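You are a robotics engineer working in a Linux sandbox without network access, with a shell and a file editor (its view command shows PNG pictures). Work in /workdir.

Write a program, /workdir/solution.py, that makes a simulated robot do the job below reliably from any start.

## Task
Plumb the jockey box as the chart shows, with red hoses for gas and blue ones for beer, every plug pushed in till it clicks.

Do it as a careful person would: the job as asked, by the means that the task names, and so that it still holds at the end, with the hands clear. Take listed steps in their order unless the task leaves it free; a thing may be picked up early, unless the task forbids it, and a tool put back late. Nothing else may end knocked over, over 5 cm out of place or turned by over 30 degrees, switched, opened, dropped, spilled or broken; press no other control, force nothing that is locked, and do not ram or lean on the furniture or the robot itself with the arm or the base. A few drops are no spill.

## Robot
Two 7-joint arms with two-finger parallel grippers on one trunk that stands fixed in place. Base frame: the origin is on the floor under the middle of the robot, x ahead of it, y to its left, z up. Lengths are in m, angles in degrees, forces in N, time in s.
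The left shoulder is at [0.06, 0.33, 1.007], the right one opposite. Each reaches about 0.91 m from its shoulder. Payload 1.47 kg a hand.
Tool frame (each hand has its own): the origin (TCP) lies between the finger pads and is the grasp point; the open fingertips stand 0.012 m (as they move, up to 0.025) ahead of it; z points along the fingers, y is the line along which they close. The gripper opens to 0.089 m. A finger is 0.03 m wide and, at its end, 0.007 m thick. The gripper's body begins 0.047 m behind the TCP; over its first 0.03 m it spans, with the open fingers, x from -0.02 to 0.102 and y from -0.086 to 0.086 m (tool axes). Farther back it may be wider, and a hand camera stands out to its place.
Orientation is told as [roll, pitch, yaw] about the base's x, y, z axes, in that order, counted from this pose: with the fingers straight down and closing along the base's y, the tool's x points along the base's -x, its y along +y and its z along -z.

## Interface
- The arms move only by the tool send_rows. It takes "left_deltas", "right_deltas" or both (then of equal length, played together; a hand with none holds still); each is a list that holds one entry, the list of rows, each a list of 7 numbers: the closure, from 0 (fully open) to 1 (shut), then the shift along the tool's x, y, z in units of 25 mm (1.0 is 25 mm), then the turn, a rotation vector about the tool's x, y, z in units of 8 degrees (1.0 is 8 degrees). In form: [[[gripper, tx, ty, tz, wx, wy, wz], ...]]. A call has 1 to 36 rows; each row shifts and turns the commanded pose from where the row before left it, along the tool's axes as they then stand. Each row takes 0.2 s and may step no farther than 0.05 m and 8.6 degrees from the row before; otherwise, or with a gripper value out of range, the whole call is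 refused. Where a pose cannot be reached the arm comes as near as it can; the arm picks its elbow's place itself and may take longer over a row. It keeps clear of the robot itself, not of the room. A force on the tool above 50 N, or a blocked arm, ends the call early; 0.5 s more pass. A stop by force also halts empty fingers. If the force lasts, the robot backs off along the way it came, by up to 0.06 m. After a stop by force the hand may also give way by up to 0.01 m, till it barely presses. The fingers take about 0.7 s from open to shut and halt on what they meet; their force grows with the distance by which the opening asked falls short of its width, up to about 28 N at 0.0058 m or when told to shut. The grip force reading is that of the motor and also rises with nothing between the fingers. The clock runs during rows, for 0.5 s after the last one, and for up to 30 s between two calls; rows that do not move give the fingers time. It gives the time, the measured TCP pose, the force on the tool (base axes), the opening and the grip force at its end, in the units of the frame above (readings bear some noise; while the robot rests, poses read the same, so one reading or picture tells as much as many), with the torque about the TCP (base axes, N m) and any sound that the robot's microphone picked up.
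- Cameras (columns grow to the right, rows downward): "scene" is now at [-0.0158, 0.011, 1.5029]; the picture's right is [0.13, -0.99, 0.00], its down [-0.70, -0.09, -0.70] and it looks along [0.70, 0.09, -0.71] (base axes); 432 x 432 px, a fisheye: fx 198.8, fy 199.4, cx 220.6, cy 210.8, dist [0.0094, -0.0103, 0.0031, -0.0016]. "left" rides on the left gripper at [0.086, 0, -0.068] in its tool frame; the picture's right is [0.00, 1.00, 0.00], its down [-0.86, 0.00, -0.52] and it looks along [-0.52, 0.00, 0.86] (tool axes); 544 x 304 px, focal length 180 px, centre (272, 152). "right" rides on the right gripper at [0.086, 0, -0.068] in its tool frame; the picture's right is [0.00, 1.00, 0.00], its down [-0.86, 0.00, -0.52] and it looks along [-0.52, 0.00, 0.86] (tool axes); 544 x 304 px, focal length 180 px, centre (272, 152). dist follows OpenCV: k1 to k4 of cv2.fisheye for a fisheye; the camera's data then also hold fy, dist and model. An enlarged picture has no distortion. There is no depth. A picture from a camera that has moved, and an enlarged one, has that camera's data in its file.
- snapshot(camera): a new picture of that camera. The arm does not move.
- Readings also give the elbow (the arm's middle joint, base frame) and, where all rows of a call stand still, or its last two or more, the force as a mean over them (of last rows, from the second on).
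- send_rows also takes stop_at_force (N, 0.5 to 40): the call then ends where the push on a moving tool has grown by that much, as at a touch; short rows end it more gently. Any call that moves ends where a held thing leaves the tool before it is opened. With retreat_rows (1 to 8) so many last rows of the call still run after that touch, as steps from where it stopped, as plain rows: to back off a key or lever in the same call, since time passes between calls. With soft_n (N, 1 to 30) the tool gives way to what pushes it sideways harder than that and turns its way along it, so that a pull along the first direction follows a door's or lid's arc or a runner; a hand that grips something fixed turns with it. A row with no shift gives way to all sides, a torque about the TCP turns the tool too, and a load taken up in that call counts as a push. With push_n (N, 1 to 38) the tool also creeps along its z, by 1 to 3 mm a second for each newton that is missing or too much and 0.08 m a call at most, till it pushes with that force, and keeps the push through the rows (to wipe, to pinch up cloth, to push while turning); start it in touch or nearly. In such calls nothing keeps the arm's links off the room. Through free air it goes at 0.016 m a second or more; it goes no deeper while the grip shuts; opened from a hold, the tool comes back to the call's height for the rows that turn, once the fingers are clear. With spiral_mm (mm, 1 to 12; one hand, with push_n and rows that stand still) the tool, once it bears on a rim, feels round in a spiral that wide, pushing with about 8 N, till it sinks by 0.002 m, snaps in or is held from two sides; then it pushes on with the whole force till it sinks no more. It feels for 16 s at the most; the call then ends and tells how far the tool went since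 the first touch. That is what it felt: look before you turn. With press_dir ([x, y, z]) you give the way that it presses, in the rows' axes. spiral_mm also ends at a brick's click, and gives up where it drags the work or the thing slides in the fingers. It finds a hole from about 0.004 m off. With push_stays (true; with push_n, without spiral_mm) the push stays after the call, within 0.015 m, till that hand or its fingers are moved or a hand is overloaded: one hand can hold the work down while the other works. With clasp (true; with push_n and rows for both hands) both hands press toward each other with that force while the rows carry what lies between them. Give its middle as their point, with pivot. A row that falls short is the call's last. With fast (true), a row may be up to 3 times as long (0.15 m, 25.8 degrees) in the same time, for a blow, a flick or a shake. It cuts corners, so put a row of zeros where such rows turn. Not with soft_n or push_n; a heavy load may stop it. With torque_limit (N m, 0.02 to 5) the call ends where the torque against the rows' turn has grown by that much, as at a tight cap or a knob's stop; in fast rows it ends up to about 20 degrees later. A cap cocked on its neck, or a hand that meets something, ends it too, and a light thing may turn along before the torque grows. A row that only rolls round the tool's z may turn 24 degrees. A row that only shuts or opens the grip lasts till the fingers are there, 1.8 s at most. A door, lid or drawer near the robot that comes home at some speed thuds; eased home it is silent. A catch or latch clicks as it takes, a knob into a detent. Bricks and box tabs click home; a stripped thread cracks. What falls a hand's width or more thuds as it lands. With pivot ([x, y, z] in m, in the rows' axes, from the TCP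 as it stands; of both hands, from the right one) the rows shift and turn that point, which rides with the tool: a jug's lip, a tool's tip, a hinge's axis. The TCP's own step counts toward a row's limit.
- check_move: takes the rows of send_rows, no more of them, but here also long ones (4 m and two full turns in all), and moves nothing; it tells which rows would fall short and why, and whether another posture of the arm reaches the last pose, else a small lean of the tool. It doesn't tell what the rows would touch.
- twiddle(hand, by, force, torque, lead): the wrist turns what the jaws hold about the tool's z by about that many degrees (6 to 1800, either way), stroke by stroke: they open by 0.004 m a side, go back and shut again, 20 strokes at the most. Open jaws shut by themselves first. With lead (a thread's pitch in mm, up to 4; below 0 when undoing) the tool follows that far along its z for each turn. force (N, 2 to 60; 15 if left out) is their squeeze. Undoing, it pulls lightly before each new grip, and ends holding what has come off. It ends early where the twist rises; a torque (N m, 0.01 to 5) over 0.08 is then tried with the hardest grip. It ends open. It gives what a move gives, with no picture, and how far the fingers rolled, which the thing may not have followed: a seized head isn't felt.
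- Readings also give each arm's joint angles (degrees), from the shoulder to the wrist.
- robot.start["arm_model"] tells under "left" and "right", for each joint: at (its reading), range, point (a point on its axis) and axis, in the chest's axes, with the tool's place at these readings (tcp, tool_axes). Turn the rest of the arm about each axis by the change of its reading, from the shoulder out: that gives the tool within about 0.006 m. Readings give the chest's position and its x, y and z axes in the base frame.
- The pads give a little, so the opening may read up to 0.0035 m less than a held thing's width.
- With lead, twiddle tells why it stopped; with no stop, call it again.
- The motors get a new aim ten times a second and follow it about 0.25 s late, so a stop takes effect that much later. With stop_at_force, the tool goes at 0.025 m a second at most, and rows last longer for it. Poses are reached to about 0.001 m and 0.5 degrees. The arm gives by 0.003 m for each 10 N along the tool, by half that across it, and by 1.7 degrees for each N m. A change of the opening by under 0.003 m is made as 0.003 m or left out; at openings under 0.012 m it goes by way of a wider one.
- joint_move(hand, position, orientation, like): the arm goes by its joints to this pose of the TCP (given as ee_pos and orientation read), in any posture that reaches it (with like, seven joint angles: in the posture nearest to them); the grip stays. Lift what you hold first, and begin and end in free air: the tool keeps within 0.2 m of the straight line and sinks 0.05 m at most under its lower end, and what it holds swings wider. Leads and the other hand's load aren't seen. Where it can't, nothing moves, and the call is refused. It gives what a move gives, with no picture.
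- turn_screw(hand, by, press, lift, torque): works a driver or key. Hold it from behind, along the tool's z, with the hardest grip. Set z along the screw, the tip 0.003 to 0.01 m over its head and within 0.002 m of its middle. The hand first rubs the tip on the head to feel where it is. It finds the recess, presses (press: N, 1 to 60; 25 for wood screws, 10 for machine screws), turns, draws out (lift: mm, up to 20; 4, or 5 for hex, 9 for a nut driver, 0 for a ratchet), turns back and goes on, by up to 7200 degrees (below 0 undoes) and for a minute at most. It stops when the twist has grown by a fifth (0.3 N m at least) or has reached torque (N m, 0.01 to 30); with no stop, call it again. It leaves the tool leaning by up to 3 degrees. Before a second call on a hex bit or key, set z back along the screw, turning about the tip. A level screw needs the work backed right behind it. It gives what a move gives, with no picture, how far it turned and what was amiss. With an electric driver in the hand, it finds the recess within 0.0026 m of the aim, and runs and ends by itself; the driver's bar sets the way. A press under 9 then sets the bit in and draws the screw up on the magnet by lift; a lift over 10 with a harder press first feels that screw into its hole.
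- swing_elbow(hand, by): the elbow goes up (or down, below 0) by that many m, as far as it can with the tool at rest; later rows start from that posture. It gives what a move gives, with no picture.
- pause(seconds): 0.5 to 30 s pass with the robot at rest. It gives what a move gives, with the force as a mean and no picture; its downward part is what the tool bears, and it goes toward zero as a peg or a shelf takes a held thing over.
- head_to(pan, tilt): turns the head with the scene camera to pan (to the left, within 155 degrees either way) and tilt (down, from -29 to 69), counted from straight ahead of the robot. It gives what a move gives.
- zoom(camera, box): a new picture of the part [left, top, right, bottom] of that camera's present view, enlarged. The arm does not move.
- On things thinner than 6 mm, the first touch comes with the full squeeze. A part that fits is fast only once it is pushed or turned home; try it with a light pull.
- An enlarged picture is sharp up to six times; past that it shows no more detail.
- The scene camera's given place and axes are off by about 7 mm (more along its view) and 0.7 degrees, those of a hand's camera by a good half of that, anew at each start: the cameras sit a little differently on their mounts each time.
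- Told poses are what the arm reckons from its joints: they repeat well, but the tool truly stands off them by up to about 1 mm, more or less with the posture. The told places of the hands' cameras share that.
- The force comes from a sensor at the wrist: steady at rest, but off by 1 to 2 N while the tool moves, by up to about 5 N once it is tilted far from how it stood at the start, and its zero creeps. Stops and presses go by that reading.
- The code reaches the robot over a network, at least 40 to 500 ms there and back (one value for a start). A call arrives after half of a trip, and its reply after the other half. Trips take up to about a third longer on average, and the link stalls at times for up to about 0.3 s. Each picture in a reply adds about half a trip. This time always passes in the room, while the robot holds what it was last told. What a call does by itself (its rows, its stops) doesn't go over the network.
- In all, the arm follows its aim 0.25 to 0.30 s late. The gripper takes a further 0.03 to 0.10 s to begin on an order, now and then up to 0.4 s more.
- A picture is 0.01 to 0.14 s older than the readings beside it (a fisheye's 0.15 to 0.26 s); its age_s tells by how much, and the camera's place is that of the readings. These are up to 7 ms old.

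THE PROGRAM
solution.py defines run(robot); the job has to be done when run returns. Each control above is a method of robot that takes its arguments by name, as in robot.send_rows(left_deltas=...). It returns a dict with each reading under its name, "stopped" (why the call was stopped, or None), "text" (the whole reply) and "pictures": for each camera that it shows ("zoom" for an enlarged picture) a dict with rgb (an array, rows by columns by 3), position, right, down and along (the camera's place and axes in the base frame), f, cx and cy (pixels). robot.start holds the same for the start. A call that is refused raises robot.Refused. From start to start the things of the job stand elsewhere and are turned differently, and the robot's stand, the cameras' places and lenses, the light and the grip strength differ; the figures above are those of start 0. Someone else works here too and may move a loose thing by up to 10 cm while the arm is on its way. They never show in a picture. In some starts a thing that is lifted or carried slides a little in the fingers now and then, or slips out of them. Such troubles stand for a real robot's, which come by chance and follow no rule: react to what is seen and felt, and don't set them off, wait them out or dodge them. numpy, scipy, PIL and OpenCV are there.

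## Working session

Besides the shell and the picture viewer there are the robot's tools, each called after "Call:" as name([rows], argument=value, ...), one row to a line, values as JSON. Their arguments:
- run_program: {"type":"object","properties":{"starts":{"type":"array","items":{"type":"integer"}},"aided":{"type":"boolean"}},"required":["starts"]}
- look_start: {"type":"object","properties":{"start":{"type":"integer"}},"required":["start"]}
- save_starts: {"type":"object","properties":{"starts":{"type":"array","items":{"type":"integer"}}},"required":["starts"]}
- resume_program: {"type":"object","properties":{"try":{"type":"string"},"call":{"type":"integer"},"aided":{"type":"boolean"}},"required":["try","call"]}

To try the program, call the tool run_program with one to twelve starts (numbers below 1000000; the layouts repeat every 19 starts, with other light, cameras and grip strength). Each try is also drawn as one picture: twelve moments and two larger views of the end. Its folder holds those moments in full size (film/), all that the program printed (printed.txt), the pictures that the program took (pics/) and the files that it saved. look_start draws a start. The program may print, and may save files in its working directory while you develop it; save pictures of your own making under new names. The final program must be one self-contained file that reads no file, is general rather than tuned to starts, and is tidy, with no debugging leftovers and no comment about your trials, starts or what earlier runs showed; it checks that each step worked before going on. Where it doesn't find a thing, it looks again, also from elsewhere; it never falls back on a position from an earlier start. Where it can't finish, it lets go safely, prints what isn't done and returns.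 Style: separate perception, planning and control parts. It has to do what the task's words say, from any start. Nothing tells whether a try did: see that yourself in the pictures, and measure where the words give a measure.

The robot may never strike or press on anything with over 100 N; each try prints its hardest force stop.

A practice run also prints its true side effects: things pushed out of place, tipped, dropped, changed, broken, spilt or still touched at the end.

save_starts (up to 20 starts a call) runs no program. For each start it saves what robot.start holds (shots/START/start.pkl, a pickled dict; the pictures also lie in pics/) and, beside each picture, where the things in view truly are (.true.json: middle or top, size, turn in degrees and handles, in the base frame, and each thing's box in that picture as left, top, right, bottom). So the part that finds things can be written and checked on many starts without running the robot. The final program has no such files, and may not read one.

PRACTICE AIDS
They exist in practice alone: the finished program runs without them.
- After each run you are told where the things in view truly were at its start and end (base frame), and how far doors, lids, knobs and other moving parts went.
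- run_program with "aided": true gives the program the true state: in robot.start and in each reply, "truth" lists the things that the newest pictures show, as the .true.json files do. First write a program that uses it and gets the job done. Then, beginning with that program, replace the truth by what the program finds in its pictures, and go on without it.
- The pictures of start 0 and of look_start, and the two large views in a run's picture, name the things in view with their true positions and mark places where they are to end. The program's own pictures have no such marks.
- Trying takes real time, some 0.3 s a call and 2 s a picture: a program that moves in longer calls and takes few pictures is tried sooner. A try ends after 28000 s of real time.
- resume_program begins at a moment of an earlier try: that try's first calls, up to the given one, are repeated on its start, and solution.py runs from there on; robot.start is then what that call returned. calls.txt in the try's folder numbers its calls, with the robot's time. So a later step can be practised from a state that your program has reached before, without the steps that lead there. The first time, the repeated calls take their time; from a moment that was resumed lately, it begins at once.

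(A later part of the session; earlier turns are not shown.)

```bash
cd /workdir && wc -l src/*.py devtail.py && cat src/0_head.py src/1_perception.py
```

```text
   76 src/0_head.py
  398 src/1_perception.py
  268 src/2_hoses.py
   56 src/3_bench.py
  155 src/4_model.py
  344 src/5_plans.py
  166 src/6_control.py
  284 src/7_job.py
   69 devtail.py
 1816 total
"""Plumb the jockey box: regulator -red- keg GAS and keg BEER -blue- jockey box, for stout and cider.

The file has four parts: perception (pictures to sockets, plugs and hoses), planning (what to
take, with which hand, along which way), control (moves and force work) and the job itself.
All lengths are in metres and all places in the robot's base frame.
"""
import itertools
from dataclasses import dataclass, field

import cv2
import numpy as np
from scipy import ndimage, optimize, sparse
from scipy.sparse import csgraph
from scipy.spatial import cKDTree
from scipy.spatial.transform import Rotation

HANDS = ("left", "right")
SIDE = {"left": 1.0, "right": -1.0}
COLOURS = ("red", "blue")
DRINKS = ("stout", "cider")
UP = np.array([0.0, 0.0, 1.0])

# A plug along its axis, counted from the front face of its body.
STEM_END, BODY_END, FERRULE_END = 0.016, -0.030, -0.039
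STEM_RADIUS, BODY_RADIUS, FERRULE_RADIUS = 0.004, 0.0085, 0.0055
HOSE_RADIUS, HOSE_LENGTH = 0.004, 0.650

# For each kind of fixture: the colours of its two sockets, their spacing and their height.
KINDS = {
    "regulator": (("red", "red"), 0.064, 0.052),
    "box": (("blue", "blue"), 0.070, 0.060),
    "keg": (("red", "blue"), 0.052, 0.166),
}
# Their shapes as blocks: front and rear (counted from the sockets), width and height.
BLOCKS = {"regulator": [(0.0, 0.16, 0.15, 0.135), (0.018, 0.16, 0.15, 0.27)], "box": [(0.0, 0.35, 0.26, 0.27)]}
RING_RADIUS = 0.013
KEG_RADIUS = 0.073


class Trouble(Exception):
    """A step did not work out; the robot is free to try again."""


def unit(v):
    v = np.asarray(v, float)
    return v / (np.linalg.norm(v, axis=-1, keepdims=True) + 1e-12)


def heading(angle):
    """The level unit vector at this angle from straight ahead."""
    return np.array([np.cos(angle), np.sin(angle), 0.0])


def bearing(v):
    return float(np.arctan2(v[1], v[0]))


def wrap(angle):
    return (angle + np.pi) % (2 * np.pi) - np.pi


def turn(rotvec):
    return Rotation.from_rotvec(rotvec).as_matrix()


def rotvec_of(matrix):
    return Rotation.from_matrix(matrix).as_rotvec()


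def arc_lengths(points):
    return np.r_[0.0, np.cumsum(np.linalg.norm(np.diff(points, axis=0), axis=1))]


def ramp(x, low, high):
    return np.clip((x - low) / (high - low), 0.0, 1.0)


# ======================================================================================
# Perception
# ======================================================================================

@dataclass
class View:
    """A pinhole picture; the columns of `axes` are its right, down and along directions."""
    rgb: np.ndarray
    position: np.ndarray
    axes: np.ndarray
    f: float
    centre: np.ndarray

    @classmethod
    def of(cls, picture):
        axes = np.column_stack([picture["right"], picture["down"], picture["along"]])
        return cls(picture["rgb"], np.array(picture["position"], float),
                   Rotation.from_matrix(axes).as_matrix(), picture["f"],
                   np.array([picture["cx"], picture["cy"]]) - 0.5)

    def corrected(self, offset):
        """The same picture with the camera shifted and turned on its mount."""
        return View(self.rgb, self.position + self.axes @ offset[:3], self.axes @ turn(offset[3:]),
                    self.f, self.centre)

    def project(self, points):
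        local = (np.asarray(points) - self.position) @ self.axes
        return self.centre + self.f * local[..., :2] / np.maximum(local[..., 2:], 1e-3)

    def ray(self, pixels):
        flat = (np.asarray(pixels, float) - self.centre) / self.f
        return unit(np.concatenate([flat, np.ones_like(flat[..., :1])], -1) @ self.axes.T)

    def on_plane(self, pixels, point, normal):
        ray = self.ray(pixels)
        return self.position + ray * (((point - self.position) @ normal) / (ray @ normal))[..., None]

    def at_height(self, pixels, height):
        return self.on_plane(pixels, height * UP, UP)


def sample(image, pixels):
    """The image's values at these (column, row) places; zero outside of it."""
    pixels = np.asarray(pixels)
    return ndimage.map_coordinates(image, [pixels[..., 1], pixels[..., 0]], order=1, mode="constant")


def top_view(views, height, x_range, y_range, step):
    """Join pictures from one place into a map of the level plane at this height (ahead is up)."""
    position = views[0].position
    shape = (int((x_range[1] - x_range[0]) / step), int((y_range[1] - y_range[0]) / step))
    top = View(None, position, np.array([[0.0, -1, 0], [-1, 0, 0], [0, 0, -1]]),
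               (position[2] - height) / step,
               np.array([y_range[1] - position[1], x_range[1] - position[0]]) / step)
    total, weight = np.zeros(shape + (3,), np.float32), np.full(shape, 1e-6, np.float32)

    def lens(view):
        return np.array([[view.f, 0, view.centre[0]], [0, view.f, view.centre[1]], [0, 0, 1]])

    for view in views:
        mapping = lens(view) @ view.axes.T @ top.axes @ np.linalg.inv(lens(top))
        inside = np.pad(np.ones(np.subtract(view.rgb.shape[:2], 2), np.uint8), 1)
        fade = np.minimum(cv2.distanceTransform(inside, cv2.DIST_C, 3), 12)
        flags = cv2.INTER_LINEAR | cv2.WARP_INVERSE_MAP
        share = cv2.warpPerspective(fade, mapping, shape[::-1], flags=flags)
        total += share[..., None] * cv2.warpPerspective(view.rgb, mapping, shape[::-1], flags=flags)
        weight += share
    top.rgb = (total / weight[..., None]).astype(np.uint8)
    return top


def channels(rgb):
    return np.moveaxis(cv2.GaussianBlur(rgb.astype(np.float32), (0, 0), 0.7) + 10, -1, 0)


def colour_map(rgb, colour):
    """How surely each pixel has the colour of the red or the blue parts, from 0 to 1."""
    r, g, b = channels(rgb)
    if colour == "red":
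        return ramp(np.log(r / g) - np.abs(np.log(g / b)), 0.15, 0.55) * ramp(r - g, 15, 40)
    return ramp(np.log(b / r), 0.15, 0.55) * ramp(np.log(b / g), 0.05, 0.25) * ramp(b - r, 10, 35)


def white_map(rgb, table_colour):
    """How surely each pixel has the pale grey of a plug's stem rather than the table's colour."""
    r, g, b = channels(rgb)
    table = np.asarray(table_colour, float) + 10
    paler = np.log(b / r) - np.log(table[2] / table[0])
    coloured = colour_map(rgb, "red") + colour_map(rgb, "blue")
    return ramp(paler, 0.12, 0.32) * ramp(g / table[1], 0.35, 0.6) * (1 - np.minimum(coloured, 1))


# ---- Sockets and fixtures ------------------------------------------------------------

@dataclass
class Ring:
    colour: str
    pixel: np.ndarray
    width: float


def find_rings(view):
    """The free sockets in a picture: coloured discs with a dark hole in the middle."""
    rings = []
    for colour in COLOURS:
        level = colour_map(view.rgb, colour)
        r, g, b = channels(view.rgb)
        chroma = r - g if colour == "red" else b - r
        outlines, _ = cv2.findContours((level > 0.5).astype(np.uint8), cv2.RETR_CCOMP, cv2.CHAIN_APPROX_NONE)
        for outline in outlines:
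            if len(outline) < 24 or cv2.contourArea(outline, True) > 0:
                continue
            middle, sizes, angle = cv2.fitEllipse(outline)
            if not 0.3 * max(sizes) < min(sizes) or not max(sizes) < 200:
                continue
            spin = turn([0, 0, np.radians(angle)])[:2, :2]

            def radius(pixels):
                return np.linalg.norm((pixels - middle) @ spin / (np.array(sizes) / 2), axis=-1)

            if np.percentile(np.abs(radius(outline[:, 0]) - 1), 90) > 0.05 + 1.2 / min(sizes):
                continue
            span = np.arange(-int(max(sizes) / 2), int(max(sizes) / 2) + 1)
            pixels = np.round(middle) + np.stack(np.meshgrid(span, span), -1).reshape(-1, 2)
            away, value = radius(pixels), sample(chroma, pixels)
            band, core = value[(away > 0.6) & (away < 0.85)], value[away < 0.25]
            if not len(core) or np.mean(core) > 0.55 * np.median(band) or np.percentile(band, 10) < 0.5 * np.median(band):
                continue
            hole = ramp(value / np.median(band), 0.85, 0.35) * (away < 0.7)
            rings.append(Ring(colour, hole @ pixels / hole.sum(), max(sizes) + 1))
    return rings


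@dataclass(eq=False)
class Fixture:
    """A keg, the regulator or the jockey box, placed by its two sockets."""
    kind: str
    points: np.ndarray
    drinks: tuple = ()

    @property
    def colours(self):
        return KINDS[self.kind][0]

    @property
    def middle(self):
        return self.points.mean(0)

    @property
    def back(self):
        """The level direction from its front to its back."""
        return unit(np.cross(self.points[0] - self.points[1], UP))

    @property
    def inward(self):
        """The direction in which a plug goes in."""
        return -UP if self.kind == "keg" else self.back


def find_fixtures(view):
    """Pair the rings up into fixtures; the table's height follows from the rings' spacing."""
    rings = find_rings(view)
    best = None
    for table in np.arange(0.55, 0.95, 0.004):
        pairs = []
        for kind, (colours, spacing, height) in KINDS.items():
            for pair in itertools.permutations(rings, 2):
                if (pair[0].colour, pair[1].colour) != colours:
                    continue
                points = view.at_height([ring.pixel for ring in pair], table + height)
                error = np.linalg.norm(points[0] - points[1]) / spacing - 1
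                if abs(error) < 0.1 and (kind == "keg" or points[0, 1] > points[1, 1]):
                    pairs.append((error ** 2, Fixture(kind, points)))
        cost = sum(error - 0.01 for error, _ in pairs)
        if best is None or cost < best[0]:
            best = (cost, table, [fixture for _, fixture in pairs])
    return best[2], best[1]


def match_rings(view, rings, fixture, wanted, reach):
    """The pixels of these sockets of a fixture, which may stand off by `reach`; None if not seen."""
    points = fixture.points[wanted]
    scale = view.f / max((points.mean(0) - view.position) @ view.axes[:, 2], 1e-3)
    choices = [[ring.pixel for ring in rings if ring.colour == fixture.colours[index]
                and 0.7 < ring.width / (2 * RING_RADIUS * scale) < 1.9] for index in wanted]
    best, least = None, 1.0
    for pixels in itertools.product(*choices):
        errors = (pixels - view.project(points)) / scale
        misfit = max(np.linalg.norm(errors.mean(0)) / reach, np.linalg.norm(errors[0] - errors[-1]) / (0.004 + 0.3 * reach))
        if misfit < least:
            best, least = np.array(pixels), misfit
    return best


def locate_ring(view, point, normal, colour, reach):
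    """Where in its panel a ring truly lies, even if partly hidden, and how well it shows."""
    step, across = 0.0004, unit(np.cross(normal, view.axes[:, 1]))
    directions = np.array([across, np.cross(normal, across)]) * step
    inner, outer = int((RING_RADIUS + 0.003) / step), int((RING_RADIUS + 0.003 + reach) / step)
    grid = np.stack(np.meshgrid(*[np.arange(-outer, outer + 1)] * 2), -1)
    level = sample(colour_map(view.rgb, colour), view.project(point + grid @ directions))
    radius = step * np.hypot(*np.meshgrid(*[np.arange(-inner, inner + 1)] * 2))
    zones = (radius < 0.0046, (radius > 0.0052) & (radius < RING_RADIUS), (radius > RING_RADIUS) & (radius < RING_RADIUS + 0.003))
    pattern = sum(weight * zone / zone.sum() for weight, zone in zip((-0.6, 1.0, -0.7), zones))
    fit = cv2.matchTemplate(level.astype(np.float32), pattern.astype(np.float32), cv2.TM_CCORR)
    best = np.argwhere(fit > fit.max() - 0.02).mean(0)[::-1]
    return point + (best - (outer - inner)) @ directions, float(fit.max())


def adjust(sightings, fixtures):
    """Find the sockets and how each camera sits on its mount, from rings seen in many pictures.

    A sighting is (camera, view, fixture, pixels). The fixtures are moved to the best places;
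    the cameras' offsets are returned.
    """
    cameras = ("scene",) + HANDS
    spread = np.array([[0.008] * 3 + [0.012] * 3] + [[0.004] * 3 + [0.007] * 3] * 2).ravel()
    first = np.array([fixture.points for fixture in fixtures])

    def errors(x):
        offsets = dict(zip(cameras, (x[:18] * spread).reshape(3, 6)))
        points = first + 0.03 * x[18:].reshape(first.shape)
        out = [0.7 * x, (points[:, 0, 2] - points[:, 1, 2]) / 0.002]
        for camera, view, fixture, pixels in sightings:
            view, pair = view.corrected(offsets[camera]), points[fixtures.index(fixture)]
            depth = (pair.mean(0) - view.position) @ view.axes[:, 2]
            out.append(((view.project(pair) - pixels) / view.f * depth / 0.0007).ravel())
        return np.concatenate(out)

    x = optimize.least_squares(errors, np.zeros(18 + first.size), loss="soft_l1", max_nfev=60).x
    for fixture, points in zip(fixtures, first + 0.03 * x[18:].reshape(first.shape)):
        fixture.points = points
    return dict(zip(cameras, (x[:18] * spread).reshape(3, 6)))


def lettering(ink):
    """A word's ink, cut to its extent and brought to a fixed size and contrast."""
    rows, columns = np.flatnonzero(ink.mean(1) > 0.08), np.flatnonzero(ink.mean(0) > 0.05)
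    if not len(rows) or not len(columns):
        return np.zeros(16 * 72)
    word = cv2.resize(ink[rows[0]:rows[-1] + 1, columns[0]:columns[-1] + 1], (72, 16), interpolation=cv2.INTER_AREA)
    word = cv2.GaussianBlur(word, (0, 0), 1.0).ravel()
    return unit(word - word.mean())


def reads_cider(view, fixture, index):
    """Positive where the word over this socket is CIDER, negative where it is STOUT."""
    right = np.cross(fixture.back, UP)
    across, above = np.meshgrid(np.arange(-0.029, 0.029, 0.0004), np.arange(0.036, 0.015, -0.0004))
    points = fixture.points[index] + across[..., None] * right + above[..., None] * UP
    patch = sample(view.rgb.mean(-1).astype(np.float32), view.project(points))
    seen = lettering(ramp(patch / max(np.percentile(patch, 80), 1), 0.85, 0.45).astype(np.float32))
    scores = []
    for word in ("CIDER", "STOUT"):
        ink = np.zeros((80, 260), np.uint8)
        cv2.putText(ink, word, (10, 60), cv2.FONT_HERSHEY_SIMPLEX, 2, 255, 7)
        scores.append(seen @ lettering(ink.astype(np.float32) / 255))
    return scores[0] - scores[1]


def greenness(view, keg):
    """The share of green on a keg's label; the chart and the labels show cider in green."""
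    facing = bearing(view.position - keg.middle)
    points = [keg.middle + KEG_RADIUS * heading(facing + angle) - depth * UP
              for angle in np.linspace(-0.7, 0.7, 15) for depth in np.linspace(0.085, 0.145, 8)]
    r, g, b = (sample(channel, view.project(points)) for channel in channels(view.rgb))
    return float(np.mean((g > 1.1 * r) & (g > 1.3 * b)))


# ---- The table and the plugs ---------------------------------------------------------

def find_table(top, height, fixtures):
    """The table's colour and its outline (a convex polygon)."""
    front = np.mean([fixture.middle for fixture in fixtures], 0)
    spots = np.array([[front[0] - x, front[1] + y, height]
                      for x in np.linspace(0.08, 0.2, 10) for y in np.linspace(-0.3, 0.3, 30)])
    r, g, b = channels(top.rgb)
    colour = np.array([np.median(sample(channel, top.project(spots))) for channel in (r, g, b)])
    like = (np.abs(np.log(b / r * colour[0] / colour[2])) < 0.2) & (g > 0.6 * colour[1])
    like = cv2.morphologyEx(like.astype(np.uint8), cv2.MORPH_OPEN, np.ones((9, 9)))
    like = cv2.morphologyEx(like, cv2.MORPH_CLOSE, np.ones((25, 25)))
    outlines, _ = cv2.findContours(like, cv2.RETR_EXTERNAL, cv2.CHAIN_APPROX_SIMPLE)
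    hull = cv2.convexHull(max(outlines, key=cv2.contourArea))[:, 0]
    return colour - 10, top.at_height(hull, height)[:, :2]


@dataclass(eq=False)
class Plug:
    """A loose plug: the middle of its body's front face and the direction of its stem."""
    colour: str
    face: np.ndarray
    axis: np.ndarray
    score: float = 0.0

    def at(self, distance):
        return self.face + distance * self.axis


def plug_pattern():
    """Points on and by a lying plug, as (along, across, up) from the middle of its face."""
    def patch(along, across, up):
        return np.array(list(itertools.product(along, across, [up])))

    body_run = np.linspace(BODY_END + 0.004, -0.003, 6)
    return {
        "core": patch(np.r_[BODY_END + 0.002, body_run, -0.001], [-0.002, 0.002], BODY_RADIUS),
        "flank": patch(body_run, [-0.0068, 0.0068], 0.001),
        "beside": patch(body_run, [-0.0135, 0.0135], 0.0),
        "stem": patch(np.linspace(0.006, STEM_END - 0.002, 5), [-0.0015, 0.0015], 0.003),
        "ferrule": patch([BODY_END - 0.004, BODY_END - 0.006], [-0.002, 0, 0.002], FERRULE_RADIUS),
        "hose": patch(np.linspace(FERRULE_END - 0.016, FERRULE_END - 0.005, 4), [-0.0012, 0.0012], 0.001),
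    }


def find_plugs(top, table, colour, table_colour):
    """The lying plugs of one colour in a top view, the clearest first."""
    level, white = colour_map(top.rgb, colour), white_map(top.rgb, table_colour)
    height, pattern = table + BODY_RADIUS, plug_pattern()
    step = (top.position[2] - height) / top.f

    def score(poses):
        x, y, cos, sin = poses[:, :1], poses[:, 1:2], np.cos(poses[:, 2:]), np.sin(poses[:, 2:])

        def mean(image, part):
            along, across, up = (pattern[part] - [BODY_END / 2, 0, 0]).T
            points = np.broadcast_arrays(x + along * cos - across * sin, y + along * sin + across * cos, height + up)
            return sample(image, top.project(np.stack(points, -1))).mean(1)

        return (0.2 * mean(level, "core") + 0.25 * mean(level, "flank") - 0.1 * mean(level, "beside")
                + 0.25 * mean(white, "stem") + 0.15 * (1 - mean(level, "ferrule")) + 0.15 * mean(level, "hose"))

    size = int(0.013 / step) | 1
    thick = cv2.blur(level, (size, size)) > 0.8
    stride = max(1, round(0.002 / step))
    spots = top.at_height(np.argwhere(thick[::stride, ::stride])[:, ::-1] * stride, height)[:, :2]
    if not len(spots):
        return []
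    angles = np.radians(np.arange(0, 360, 15))
    poses = np.column_stack([np.repeat(spots, len(angles), 0), np.tile(angles, len(spots))])
    scores, plugs = score(poses), []
    nudges = np.array(list(itertools.product((0, -1, 1), repeat=3))) * [0.001, 0.001, 0.06]
    while scores.max() > 0.6 and len(plugs) < 20:
        pose = poses[scores.argmax()]
        scores[(np.linalg.norm(poses[:, :2] - pose[:2], axis=1) < 0.014) & (np.cos(poses[:, 2] - pose[2]) > -0.5)] = 0
        for scale in (1, 1, 1, 0.5, 0.5):
            near = pose + scale * nudges
            pose = near[score(near).argmax()]
        near = pose + np.array(list(itertools.product(np.linspace(-1, 1, 7), repeat=3))) * [0.003, 0.003, 0.15]
        pose = np.average(near, axis=0, weights=np.exp(60 * score(near)))
        axis = heading(pose[2])
        plugs.append(Plug(colour, np.r_[pose[:2], height] - BODY_END / 2 * axis, axis, float(score(pose[None])[0])))
    plugs.sort(key=lambda plug: -plug.score)
    return [plug for i, plug in enumerate(plugs)
            if all(np.linalg.norm(plug.at(BODY_END / 2) - other.at(BODY_END / 2)) > 0.014 for other in plugs[:i])]


def plug_arc(along, radius, span, flats=False):
    """Points over the top of a round or an eight-sided part of a plug, as (along, across, up)."""
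    angles = np.radians(np.linspace(-span, span, 13))
    radius = radius / np.cos((angles + np.pi / 8) % (np.pi / 4) - np.pi / 8) ** flats
    return np.column_stack([np.full(13, along), radius * np.sin(angles), radius * np.cos(angles)])


def find_held_plug(view, colour, middle, axes):
    """How a plug between the fingers is off from lying along axes[:, 0] with its middle here.

    Gives its shift along these axes, its tilt (tip down) and how well it shows.
    """
    picture = cv2.GaussianBlur(np.log(view.rgb.astype(np.float32) + 15), (0, 0), 0.8)
    slope = np.sqrt(sum(cv2.Sobel(picture, -1, *order, scale=0.125) ** 2 for order in ((0, 1), (1, 0))).sum(-1))
    edges, level = slope / (slope + 0.08), colour_map(view.rgb, colour)
    edges -= cv2.GaussianBlur(edges, (0, 0), 6)
    outline = np.vstack([plug_arc(-0.001, BODY_RADIUS, 50, True)] * 2
                        + [plug_arc(BODY_END + 0.0044, BODY_RADIUS, 50, True), plug_arc(BODY_END, 0.00755, 65, True),
                           plug_arc(BODY_END, 0.00505, 85), plug_arc(FERRULE_END, 0.00505, 95), plug_arc(FERRULE_END, 0.0035, 85)])
    coloured = np.vstack([plug_arc(BODY_END, 0.0065, 70), plug_arc(FERRULE_END, 0.0025, 80), plug_arc(-0.004, 0.008, 40)])
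    plain = np.vstack([plug_arc(BODY_END - 0.004, 0.005, 25), plug_arc(0, 0.0102, 40)])
    spread = np.array([0.004, 0.0015, 0.004, 0.2])

    def score(offsets, sharp):
        frames = axes @ Rotation.from_euler("y", offsets[:, 3]).as_matrix()

        def mean(image, points):
            points = np.einsum("nij,pj->npi", frames, points - [BODY_END / 2, 0, 0])
            return sample(image, view.project((middle + offsets[:, :3] @ axes.T)[:, None] + points)).mean(1)

        return (mean(sharp, outline) + 0.1 * (mean(level, coloured) - mean(level, plain))
                - 0.003 * np.sum((offsets / spread) ** 2, axis=1) - 0.006 * np.log1p((offsets[:, 0] / 0.001) ** 2))

    chance = np.random.default_rng(0)
    offsets = chance.normal(size=(20000, 4)) * spread
    for blur in (2.5, 2.0, 1.5, 1.0, 0.7, 0.5, 0.5):
        scores = score(offsets, cv2.GaussianBlur(edges, (0, 0), blur))
        best = offsets[np.argsort(-scores)[:60]]
        offsets = np.vstack([best, best[chance.integers(60, size=2000)]
                             + 0.6 * (best[chance.integers(60, size=2000)] - best[chance.integers(60, size=2000)])])
    return best[0, :3], best[0, 3], float(scores.max())
```

```bash
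cd /workdir && cat src/2_hoses.py src/3_bench.py
```

```text
# ---- Hoses ---------------------------------------------------------------------------

@dataclass(eq=False)
class Socket:
    fixture: Fixture
    index: int
    filled: bool = False

    @property
    def point(self):
        return self.fixture.points[self.index]

    @property
    def colour(self):
        return self.fixture.colours[self.index]

    @property
    def drink(self):
        return self.fixture.drinks[self.index]

    @property
    def on_keg(self):
        return self.fixture.kind == "keg"

    def at(self, distance):
        return self.point + distance * self.fixture.inward

    def __str__(self):
        return f"the {self.colour} {self.drink} socket of the {self.fixture.kind}"


@dataclass(eq=False)
class Hose:
    """A traced hose; an end is a Plug, a filled Socket or None where it runs out of sight.

    Its burden says how much of the other unfinished hoses would come up with it.
    """
    colour: str
    ends: tuple
    path: np.ndarray
    burden: float = 0.0

    @property
    def anchor(self):
        return next((end for end in self.ends if isinstance(end, Socket)), None)

    def other(self, end):
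        return self.ends[1] if end is self.ends[0] else self.ends[0]

    def path_from(self, end):
        return self.path if end is self.ends[0] else self.path[::-1]


def centre_lines(rgb, level):
    """Points on the middle lines of the tubes in a colour map, with their directions."""
    shaded = level * rgb.max(-1) / max(np.percentile(rgb.max(-1)[level > 0.5], 70), 1)
    dx, dy, dxx, dxy, dyy = (ndimage.gaussian_filter(shaded, 2.2, order=order)
                             for order in ((0, 1), (1, 0), (0, 2), (1, 1), (2, 0)))
    rows, columns = np.nonzero(level > 0.5)
    dx, dy, dxx, dxy, dyy = (d[rows, columns] for d in (dx, dy, dxx, dxy, dyy))
    along = 0.5 * np.arctan2(2 * dxy, dxx - dyy)
    bulge = np.hypot((dxx - dyy) / 2, dxy) - (dxx + dyy) / 2
    across = np.column_stack([-np.sin(along), np.cos(along)])
    shift = (dx * across[:, 0] + dy * across[:, 1]) / np.maximum(bulge, 1e-6)
    crest = (bulge > 0.015) & (np.abs(shift) < 0.75) & (np.abs(dxx + dyy) < 1.5 * bulge)
    points = (np.column_stack([columns, rows]) + shift[:, None] * across)[crest]
    tree, free, kept = cKDTree(points), np.ones(len(points), bool), []
    for i in np.argsort(-bulge[crest]):
        if free[i]:
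            kept.append(i)
            free[tree.query_ball_point(points[i], 2.5)] = False
    return points[kept], along[crest][kept]


class Tracer:
    """Finds the smoothest ways along the hoses of one colour in a top view of 1 mm a pixel."""

    def __init__(self, top, table, colour, covered, ends):
        self.top, self.table, self.colour, self.ends = top, table, colour, ends
        level = colour_map(top.rgb, colour)
        bodies = np.zeros(level.shape, np.uint8)
        for end in ends:
            line = np.round(top.project([end.at(-0.004), end.at(BODY_END + 0.004)])).astype(int)
            cv2.line(bodies, tuple(line[0]), tuple(line[1]), 1, 19)
        points, angles = centre_lines(top.rgb, level * (1 - bodies))
        self.count = len(points)
        roots = np.array([top.project(end.at(FERRULE_END)) for end in ends])
        outward = np.array([bearing(top.project(end.at(FERRULE_END - 0.01)) - root) for end, root in zip(ends, roots)])
        self.points = np.vstack([points, points, roots, roots])
        angles = np.r_[angles, angles + np.pi, outward, outward + np.pi]
        passable = np.maximum(level, 0.9 * np.maximum(covered, bodies))
        self.links, self.costs = self.link(angles, cv2.dilate(passable, np.ones((2, 2))))

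    def link(self, angles, passable):
        """Join points that a hose could run through one after the other; bends and gaps cost."""
        pairs = cKDTree(self.points).query_pairs(190, output_type="ndarray")
        start, stop = np.vstack([pairs, pairs[:, ::-1]]).T
        chord = self.points[stop] - self.points[start]
        length, direction = np.linalg.norm(chord, axis=1), np.arctan2(chord[:, 1], chord[:, 0])
        first, last = wrap(angles[start] - direction), wrap(angles[stop] - direction)
        good = (length > 5) & (np.abs(first) < 0.7) & (np.abs(last) < 0.7)
        start, stop, chord, length, first, last = (a[good] for a in (start, stop, chord, length, first, last))
        steps = np.linspace(0.03, 0.97, 20)[:, None]
        gap = 1 - sample(passable, self.points[start][:, None] + steps * chord[:, None]).mean(1)
        costs = (40 * (first ** 2 + first * last + last ** 2) / length + 0.3 * gap * length
                 + 0.002 * length + 0.03 * np.maximum(length - 16, 0))
        good = gap * length < 40
        return np.array([start[good], stop[good]]), costs[good]

    def trace(self, first, second, taken):
        """The way from one end to another (or as far as it goes), avoiding points already taken."""
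        size = len(self.points)
        span = np.linalg.norm(np.subtract(*self.points[self.links]), axis=1)
        graph = sparse.csr_matrix((self.costs + 0.05 * span * taken[self.links[1]], self.links), (size, size))
        source = 2 * self.count + first
        costs, before = csgraph.dijkstra(graph, indices=source, return_predecessors=True)
        if second is None:
            run = np.zeros(size)
            for node in np.argsort(costs)[1:np.isfinite(costs).sum()]:
                run[node] = run[before[node]] + np.linalg.norm(self.points[node] - self.points[before[node]])
            node = int(np.argmax(np.where(run < 1000 * HOSE_LENGTH, 0.05 * run - costs, -np.inf)))
        else:
            node = 2 * self.count + len(self.ends) + second
        cost, nodes = costs[node], [node]
        while before[nodes[-1]] >= 0:
            nodes.append(before[nodes[-1]])
        pixels = self.points[nodes[::-1]]
        run = arc_lengths(pixels)
        even = np.linspace(0, run[-1], int(run[-1] / 2) + 2)
        return cost, np.column_stack([np.interp(even, run, pixels[:, k]) for k in (0, 1)])

    def hose(self, first, second, pixels):
        """Lift a way into space: a hose comes down to the table some way from a socket."""
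        ends = (self.ends[first], None if second is None else self.ends[second])
        run, heights = arc_lengths(pixels) / 1000, np.full(len(pixels), self.table + HOSE_RADIUS)
        for end, distance in zip(ends, (run, run[-1] - run)):
            if isinstance(end, Socket):
                heights += (end.point[2] - self.table) * (1 + np.cos(np.pi * ramp(distance, 0, 0.16))) / 2
        rays = self.top.ray(pixels)
        return Hose(self.colour, ends, self.top.position + rays * ((heights - self.top.position[2]) / rays[:, 2])[:, None])

    def explain(self, pairs, whole):
        """Trace these pairs of ends; the cost says how badly they explain the picture."""
        taken, total, hoses = np.zeros(len(self.points), bool), 0.0, []
        distance = np.full(len(self.points), np.inf)
        for first, second in pairs:
            cost, pixels = self.trace(first, second, taken)
            hose = self.hose(first, second, pixels)
            excess = arc_lengths(hose.path)[-1] - HOSE_LENGTH
            if second is None:
                total += 6 - 20 * min(excess, 0)
            else:
                spread = 0.008 + 0.008 * sum(isinstance(end, Socket) for end in hose.ends)
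                total += 3 * np.log1p((excess / spread) ** 2 / 2) + 30 * abs(excess)
            total += min(cost, 60)
            distance = np.minimum(distance, cKDTree(pixels).query(self.points)[0])
            taken = distance < 3
            hoses.append(hose)
        return total + whole * 0.15 * np.sum(distance[:self.count] > 6), hoses


def pairings(ends, hoses):
    """All ways to share these ends out among at most so many hoses."""
    if not ends:
        yield []
    elif hoses:
        for mate in ends[1:] + [None]:
            for rest in pairings([end for end in ends[1:] if end != mate], hoses - 1):
                yield [(ends[0], mate)] + rest


def trace_hoses(top, table, colour, covered, ends, count):
    """The `count` unfinished hoses of one colour, and by how much no other pairing explains them."""
    if not ends:
        return [], 0.0
    tracer = Tracer(top, table, colour, covered, ends)
    results = []
    for pairs in pairings(list(range(len(ends))), count):
        if not any(second is not None and isinstance(ends[first], Socket) and isinstance(ends[second], Socket)
                   for first, second in pairs):
            results.append(min((tracer.explain(order, count == 2) for order in itertools.permutations(pairs)),
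                               key=lambda result: result[0]))
    results.sort(key=lambda result: result[0])
    return results[0][1], results[1][0] - results[0][0] if len(results) > 1 else np.inf


def crossings(first, second):
    """Where two paths cross, as pairs of indices."""
    distances, nearest = cKDTree(second[:, :2]).query(first[:, :2])
    sides = np.sign(np.cross(np.gradient(second, axis=0)[nearest], first - second[nearest])[:, 2])
    return [(i, nearest[i]) for i in np.flatnonzero((sides[:-1] != sides[1:]) & (distances[:-1] < 0.004))]


def interruption(top, hose, index):
    """How much a hose's looks change about this point of its path; the upper of two runs on evenly."""
    pixels = top.project(hose.path[max(index - 7, 0):index + 8])
    corner = np.maximum(pixels.min(0).astype(int) - 12, 0)
    patch, pixels = top.rgb[corner[1]:corner[1] + 60, corner[0]:corner[0] + 60], pixels - corner
    layers = list(np.log(channels(patch))) + [colour_map(patch, hose.colour)]
    run = np.linspace(-1, 1, len(pixels))[:, None, None]
    across = unit(pixels[-1] - pixels[0])[::-1] * [-1, 1]
    scores = []
    for tilt, bow in itertools.product(np.linspace(-2, 2, 5), repeat=2):
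        points = pixels[:, None] + across * (tilt * run + bow * (0.5 - run ** 2) + np.arange(-2.5, 3)[:, None])
        values = np.array([sample(layer, points) for layer in layers])
        scores.append(values[:3].std(1).mean() + 0.2 * (1 - values[3].mean()))
    return min(scores)


def weigh_burdens(top, hoses):
    """Charge each hose with those that cross over it; one that ends nearby would just slide off."""
    for pair in itertools.combinations(hoses, 2):
        for indices in crossings(pair[0].path, pair[1].path):
            (upper, index), (lower, _) = sorted(zip(pair, indices), key=lambda part: interruption(top, *part))
            run = arc_lengths(upper.path)
            lower.burden += ramp(min(run[index], run[-1] - run[index]), -0.03, 0.22)


@dataclass
class Survey:
    """What lies on the table: loose plugs, unfinished hoses and every spot that shows a hose."""
    plugs: list
    hoses: list
    certainty: dict
    clutter: np.ndarray

    def hose_of(self, end):
        return next((hose for hose in self.hoses if any(end is other for other in hose.ends)), None)


def blank_out(top, points, radius):
    """A mask of the top view that covers what stands at these points."""
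    mask = np.zeros(top.rgb.shape[:2], np.uint8)
    for point in points:
        scale = top.f / (top.position[2] - point[2])
        cv2.circle(mask, tuple(np.round(top.project(point)).astype(int)), int(radius * scale), 1, -1)
    return mask


def survey_table(top, table, table_colour, sockets):
    """Read the loose plugs and the unfinished hoses from a top view of the whole table."""
    rgb = top.rgb.copy()
    rgb[blank_out(top, [socket.point for socket in sockets], RING_RADIUS + 0.003) > 0] = 0
    rgb[blank_out(top, [socket.at(-0.02) for socket in sockets if socket.filled], 0.012) > 0] = 0
    top = View(rgb, top.position, top.axes, top.f, top.centre)
    masks = {}
    for colour in COLOURS:
        mask = (colour_map(rgb, colour) > 0.5).astype(np.uint8)
        masks[colour] = mask & ~cv2.dilate(cv2.morphologyEx(mask, cv2.MORPH_OPEN, np.ones((40, 40))), np.ones((31, 31)))
        rgb[mask > masks[colour]] = 0
    kegs = {id(socket.fixture): socket.fixture.middle for socket in sockets if socket.on_keg}.values()
    hidden = blank_out(top, [np.r_[keg[:2], table + rise] for keg in kegs for rise in (0, 0.05, 0.1)], KEG_RADIUS)
    survey = Survey([], [], {}, top.at_height(np.argwhere((masks["red"] | masks["blue"])[::2, ::2])[:, ::-1] * 2,
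                                               table + HOSE_RADIUS))
    for colour, other in zip(COLOURS, COLOURS[::-1]):
        filled = [socket for socket in sockets if socket.filled and socket.colour == colour]
        done = {socket.drink for socket in filled if socket.on_keg}
        plugs = find_plugs(top, table, colour, table_colour)[:4 - len(filled)]
        plugs = [plug for plug in plugs if plug.score > 0.76]
        covered = np.maximum(hidden, cv2.dilate(masks[other], np.ones((5, 5))))
        ends = [socket for socket in filled if socket.drink not in done] + plugs
        hoses, survey.certainty[colour] = trace_hoses(top, table, colour, covered, ends, 2 - len(done))
        survey.plugs += plugs
        survey.hoses += hoses
    weigh_burdens(top, survey.hoses)
    return survey


@dataclass
class Bench:
    """The table and what stands on it."""
    table: float
    fixtures: list
    colour: np.ndarray = None
    outline: np.ndarray = None
    sockets: list = field(default_factory=list)

    def inside(self, point):
        """How far a point lies within the table's edge."""
        return cv2.pointPolygonTest(self.outline.astype(np.float32), (float(point[0]), float(point[1])), True)

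    def keg_socket(self, socket):
        """The socket that the chart joins to this one of the regulator or the box."""
        return next(other for other in self.sockets
                    if other.on_keg and (other.colour, other.drink) == (socket.colour, socket.drink))


def table_view(views, table):
    return top_view(views, table + BODY_RADIUS, (0.05, 1.0), (-0.85, 0.85), 0.001)


def close_up(view, point, step, half=0.06):
    """A top view of what lies round a point at its height, from a hand's camera."""
    return top_view([view], point[2], (point[0] - half, point[0] + half), (point[1] - half, point[1] + half), step)


def plug_near(view, point, yaw, colour, bench):
    """The plug that lies about here, in a picture from close by; None if there is none."""
    plugs = find_plugs(close_up(view, point, 0.0005), point[2] - BODY_RADIUS, colour, bench.colour)
    return next((plug for plug in plugs if plug.score > 0.72 and plug.axis @ heading(yaw) > 0.9
                 and np.linalg.norm(plug.at(HOLD_DISTANCE) - point) < 0.015), None)


def hose_near(view, point, yaw, colour):
    """The point and the bearing of the hose that runs about here, in a picture from close by."""
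    top = close_up(view, point, 0.001)
    level = colour_map(top.rgb, colour)
    if level.max() <= 0.5:
        return None
    pixels, angles = centre_lines(top.rgb, level)
    points, turns = top.at_height(pixels, point[2]), wrap(2 * (-angles - np.pi / 2 - yaw)) / 2
    misfits = np.linalg.norm(points - point, axis=1) / 0.015 + np.abs(turns) / 0.8
    if not len(points) or misfits.min() > 1.3:
        return None
    near = (np.linalg.norm(points - points[misfits.argmin()], axis=1) < 0.007) & (np.abs(turns - turns[misfits.argmin()]) < 0.3)
    return points[near].mean(0), yaw + turns[near].mean()


def clutter_of(top, table):
    """Every spot of a top view that shows a hose or a plug."""
    mask = sum(colour_map(top.rgb, colour) for colour in COLOURS) > 0.5
    mask = cv2.morphologyEx(mask.astype(np.uint8), cv2.MORPH_OPEN, np.ones((3, 3)))
    return top.at_height(np.argwhere(mask[::2, ::2])[:, ::-1] * 2, table + HOSE_RADIUS)
```

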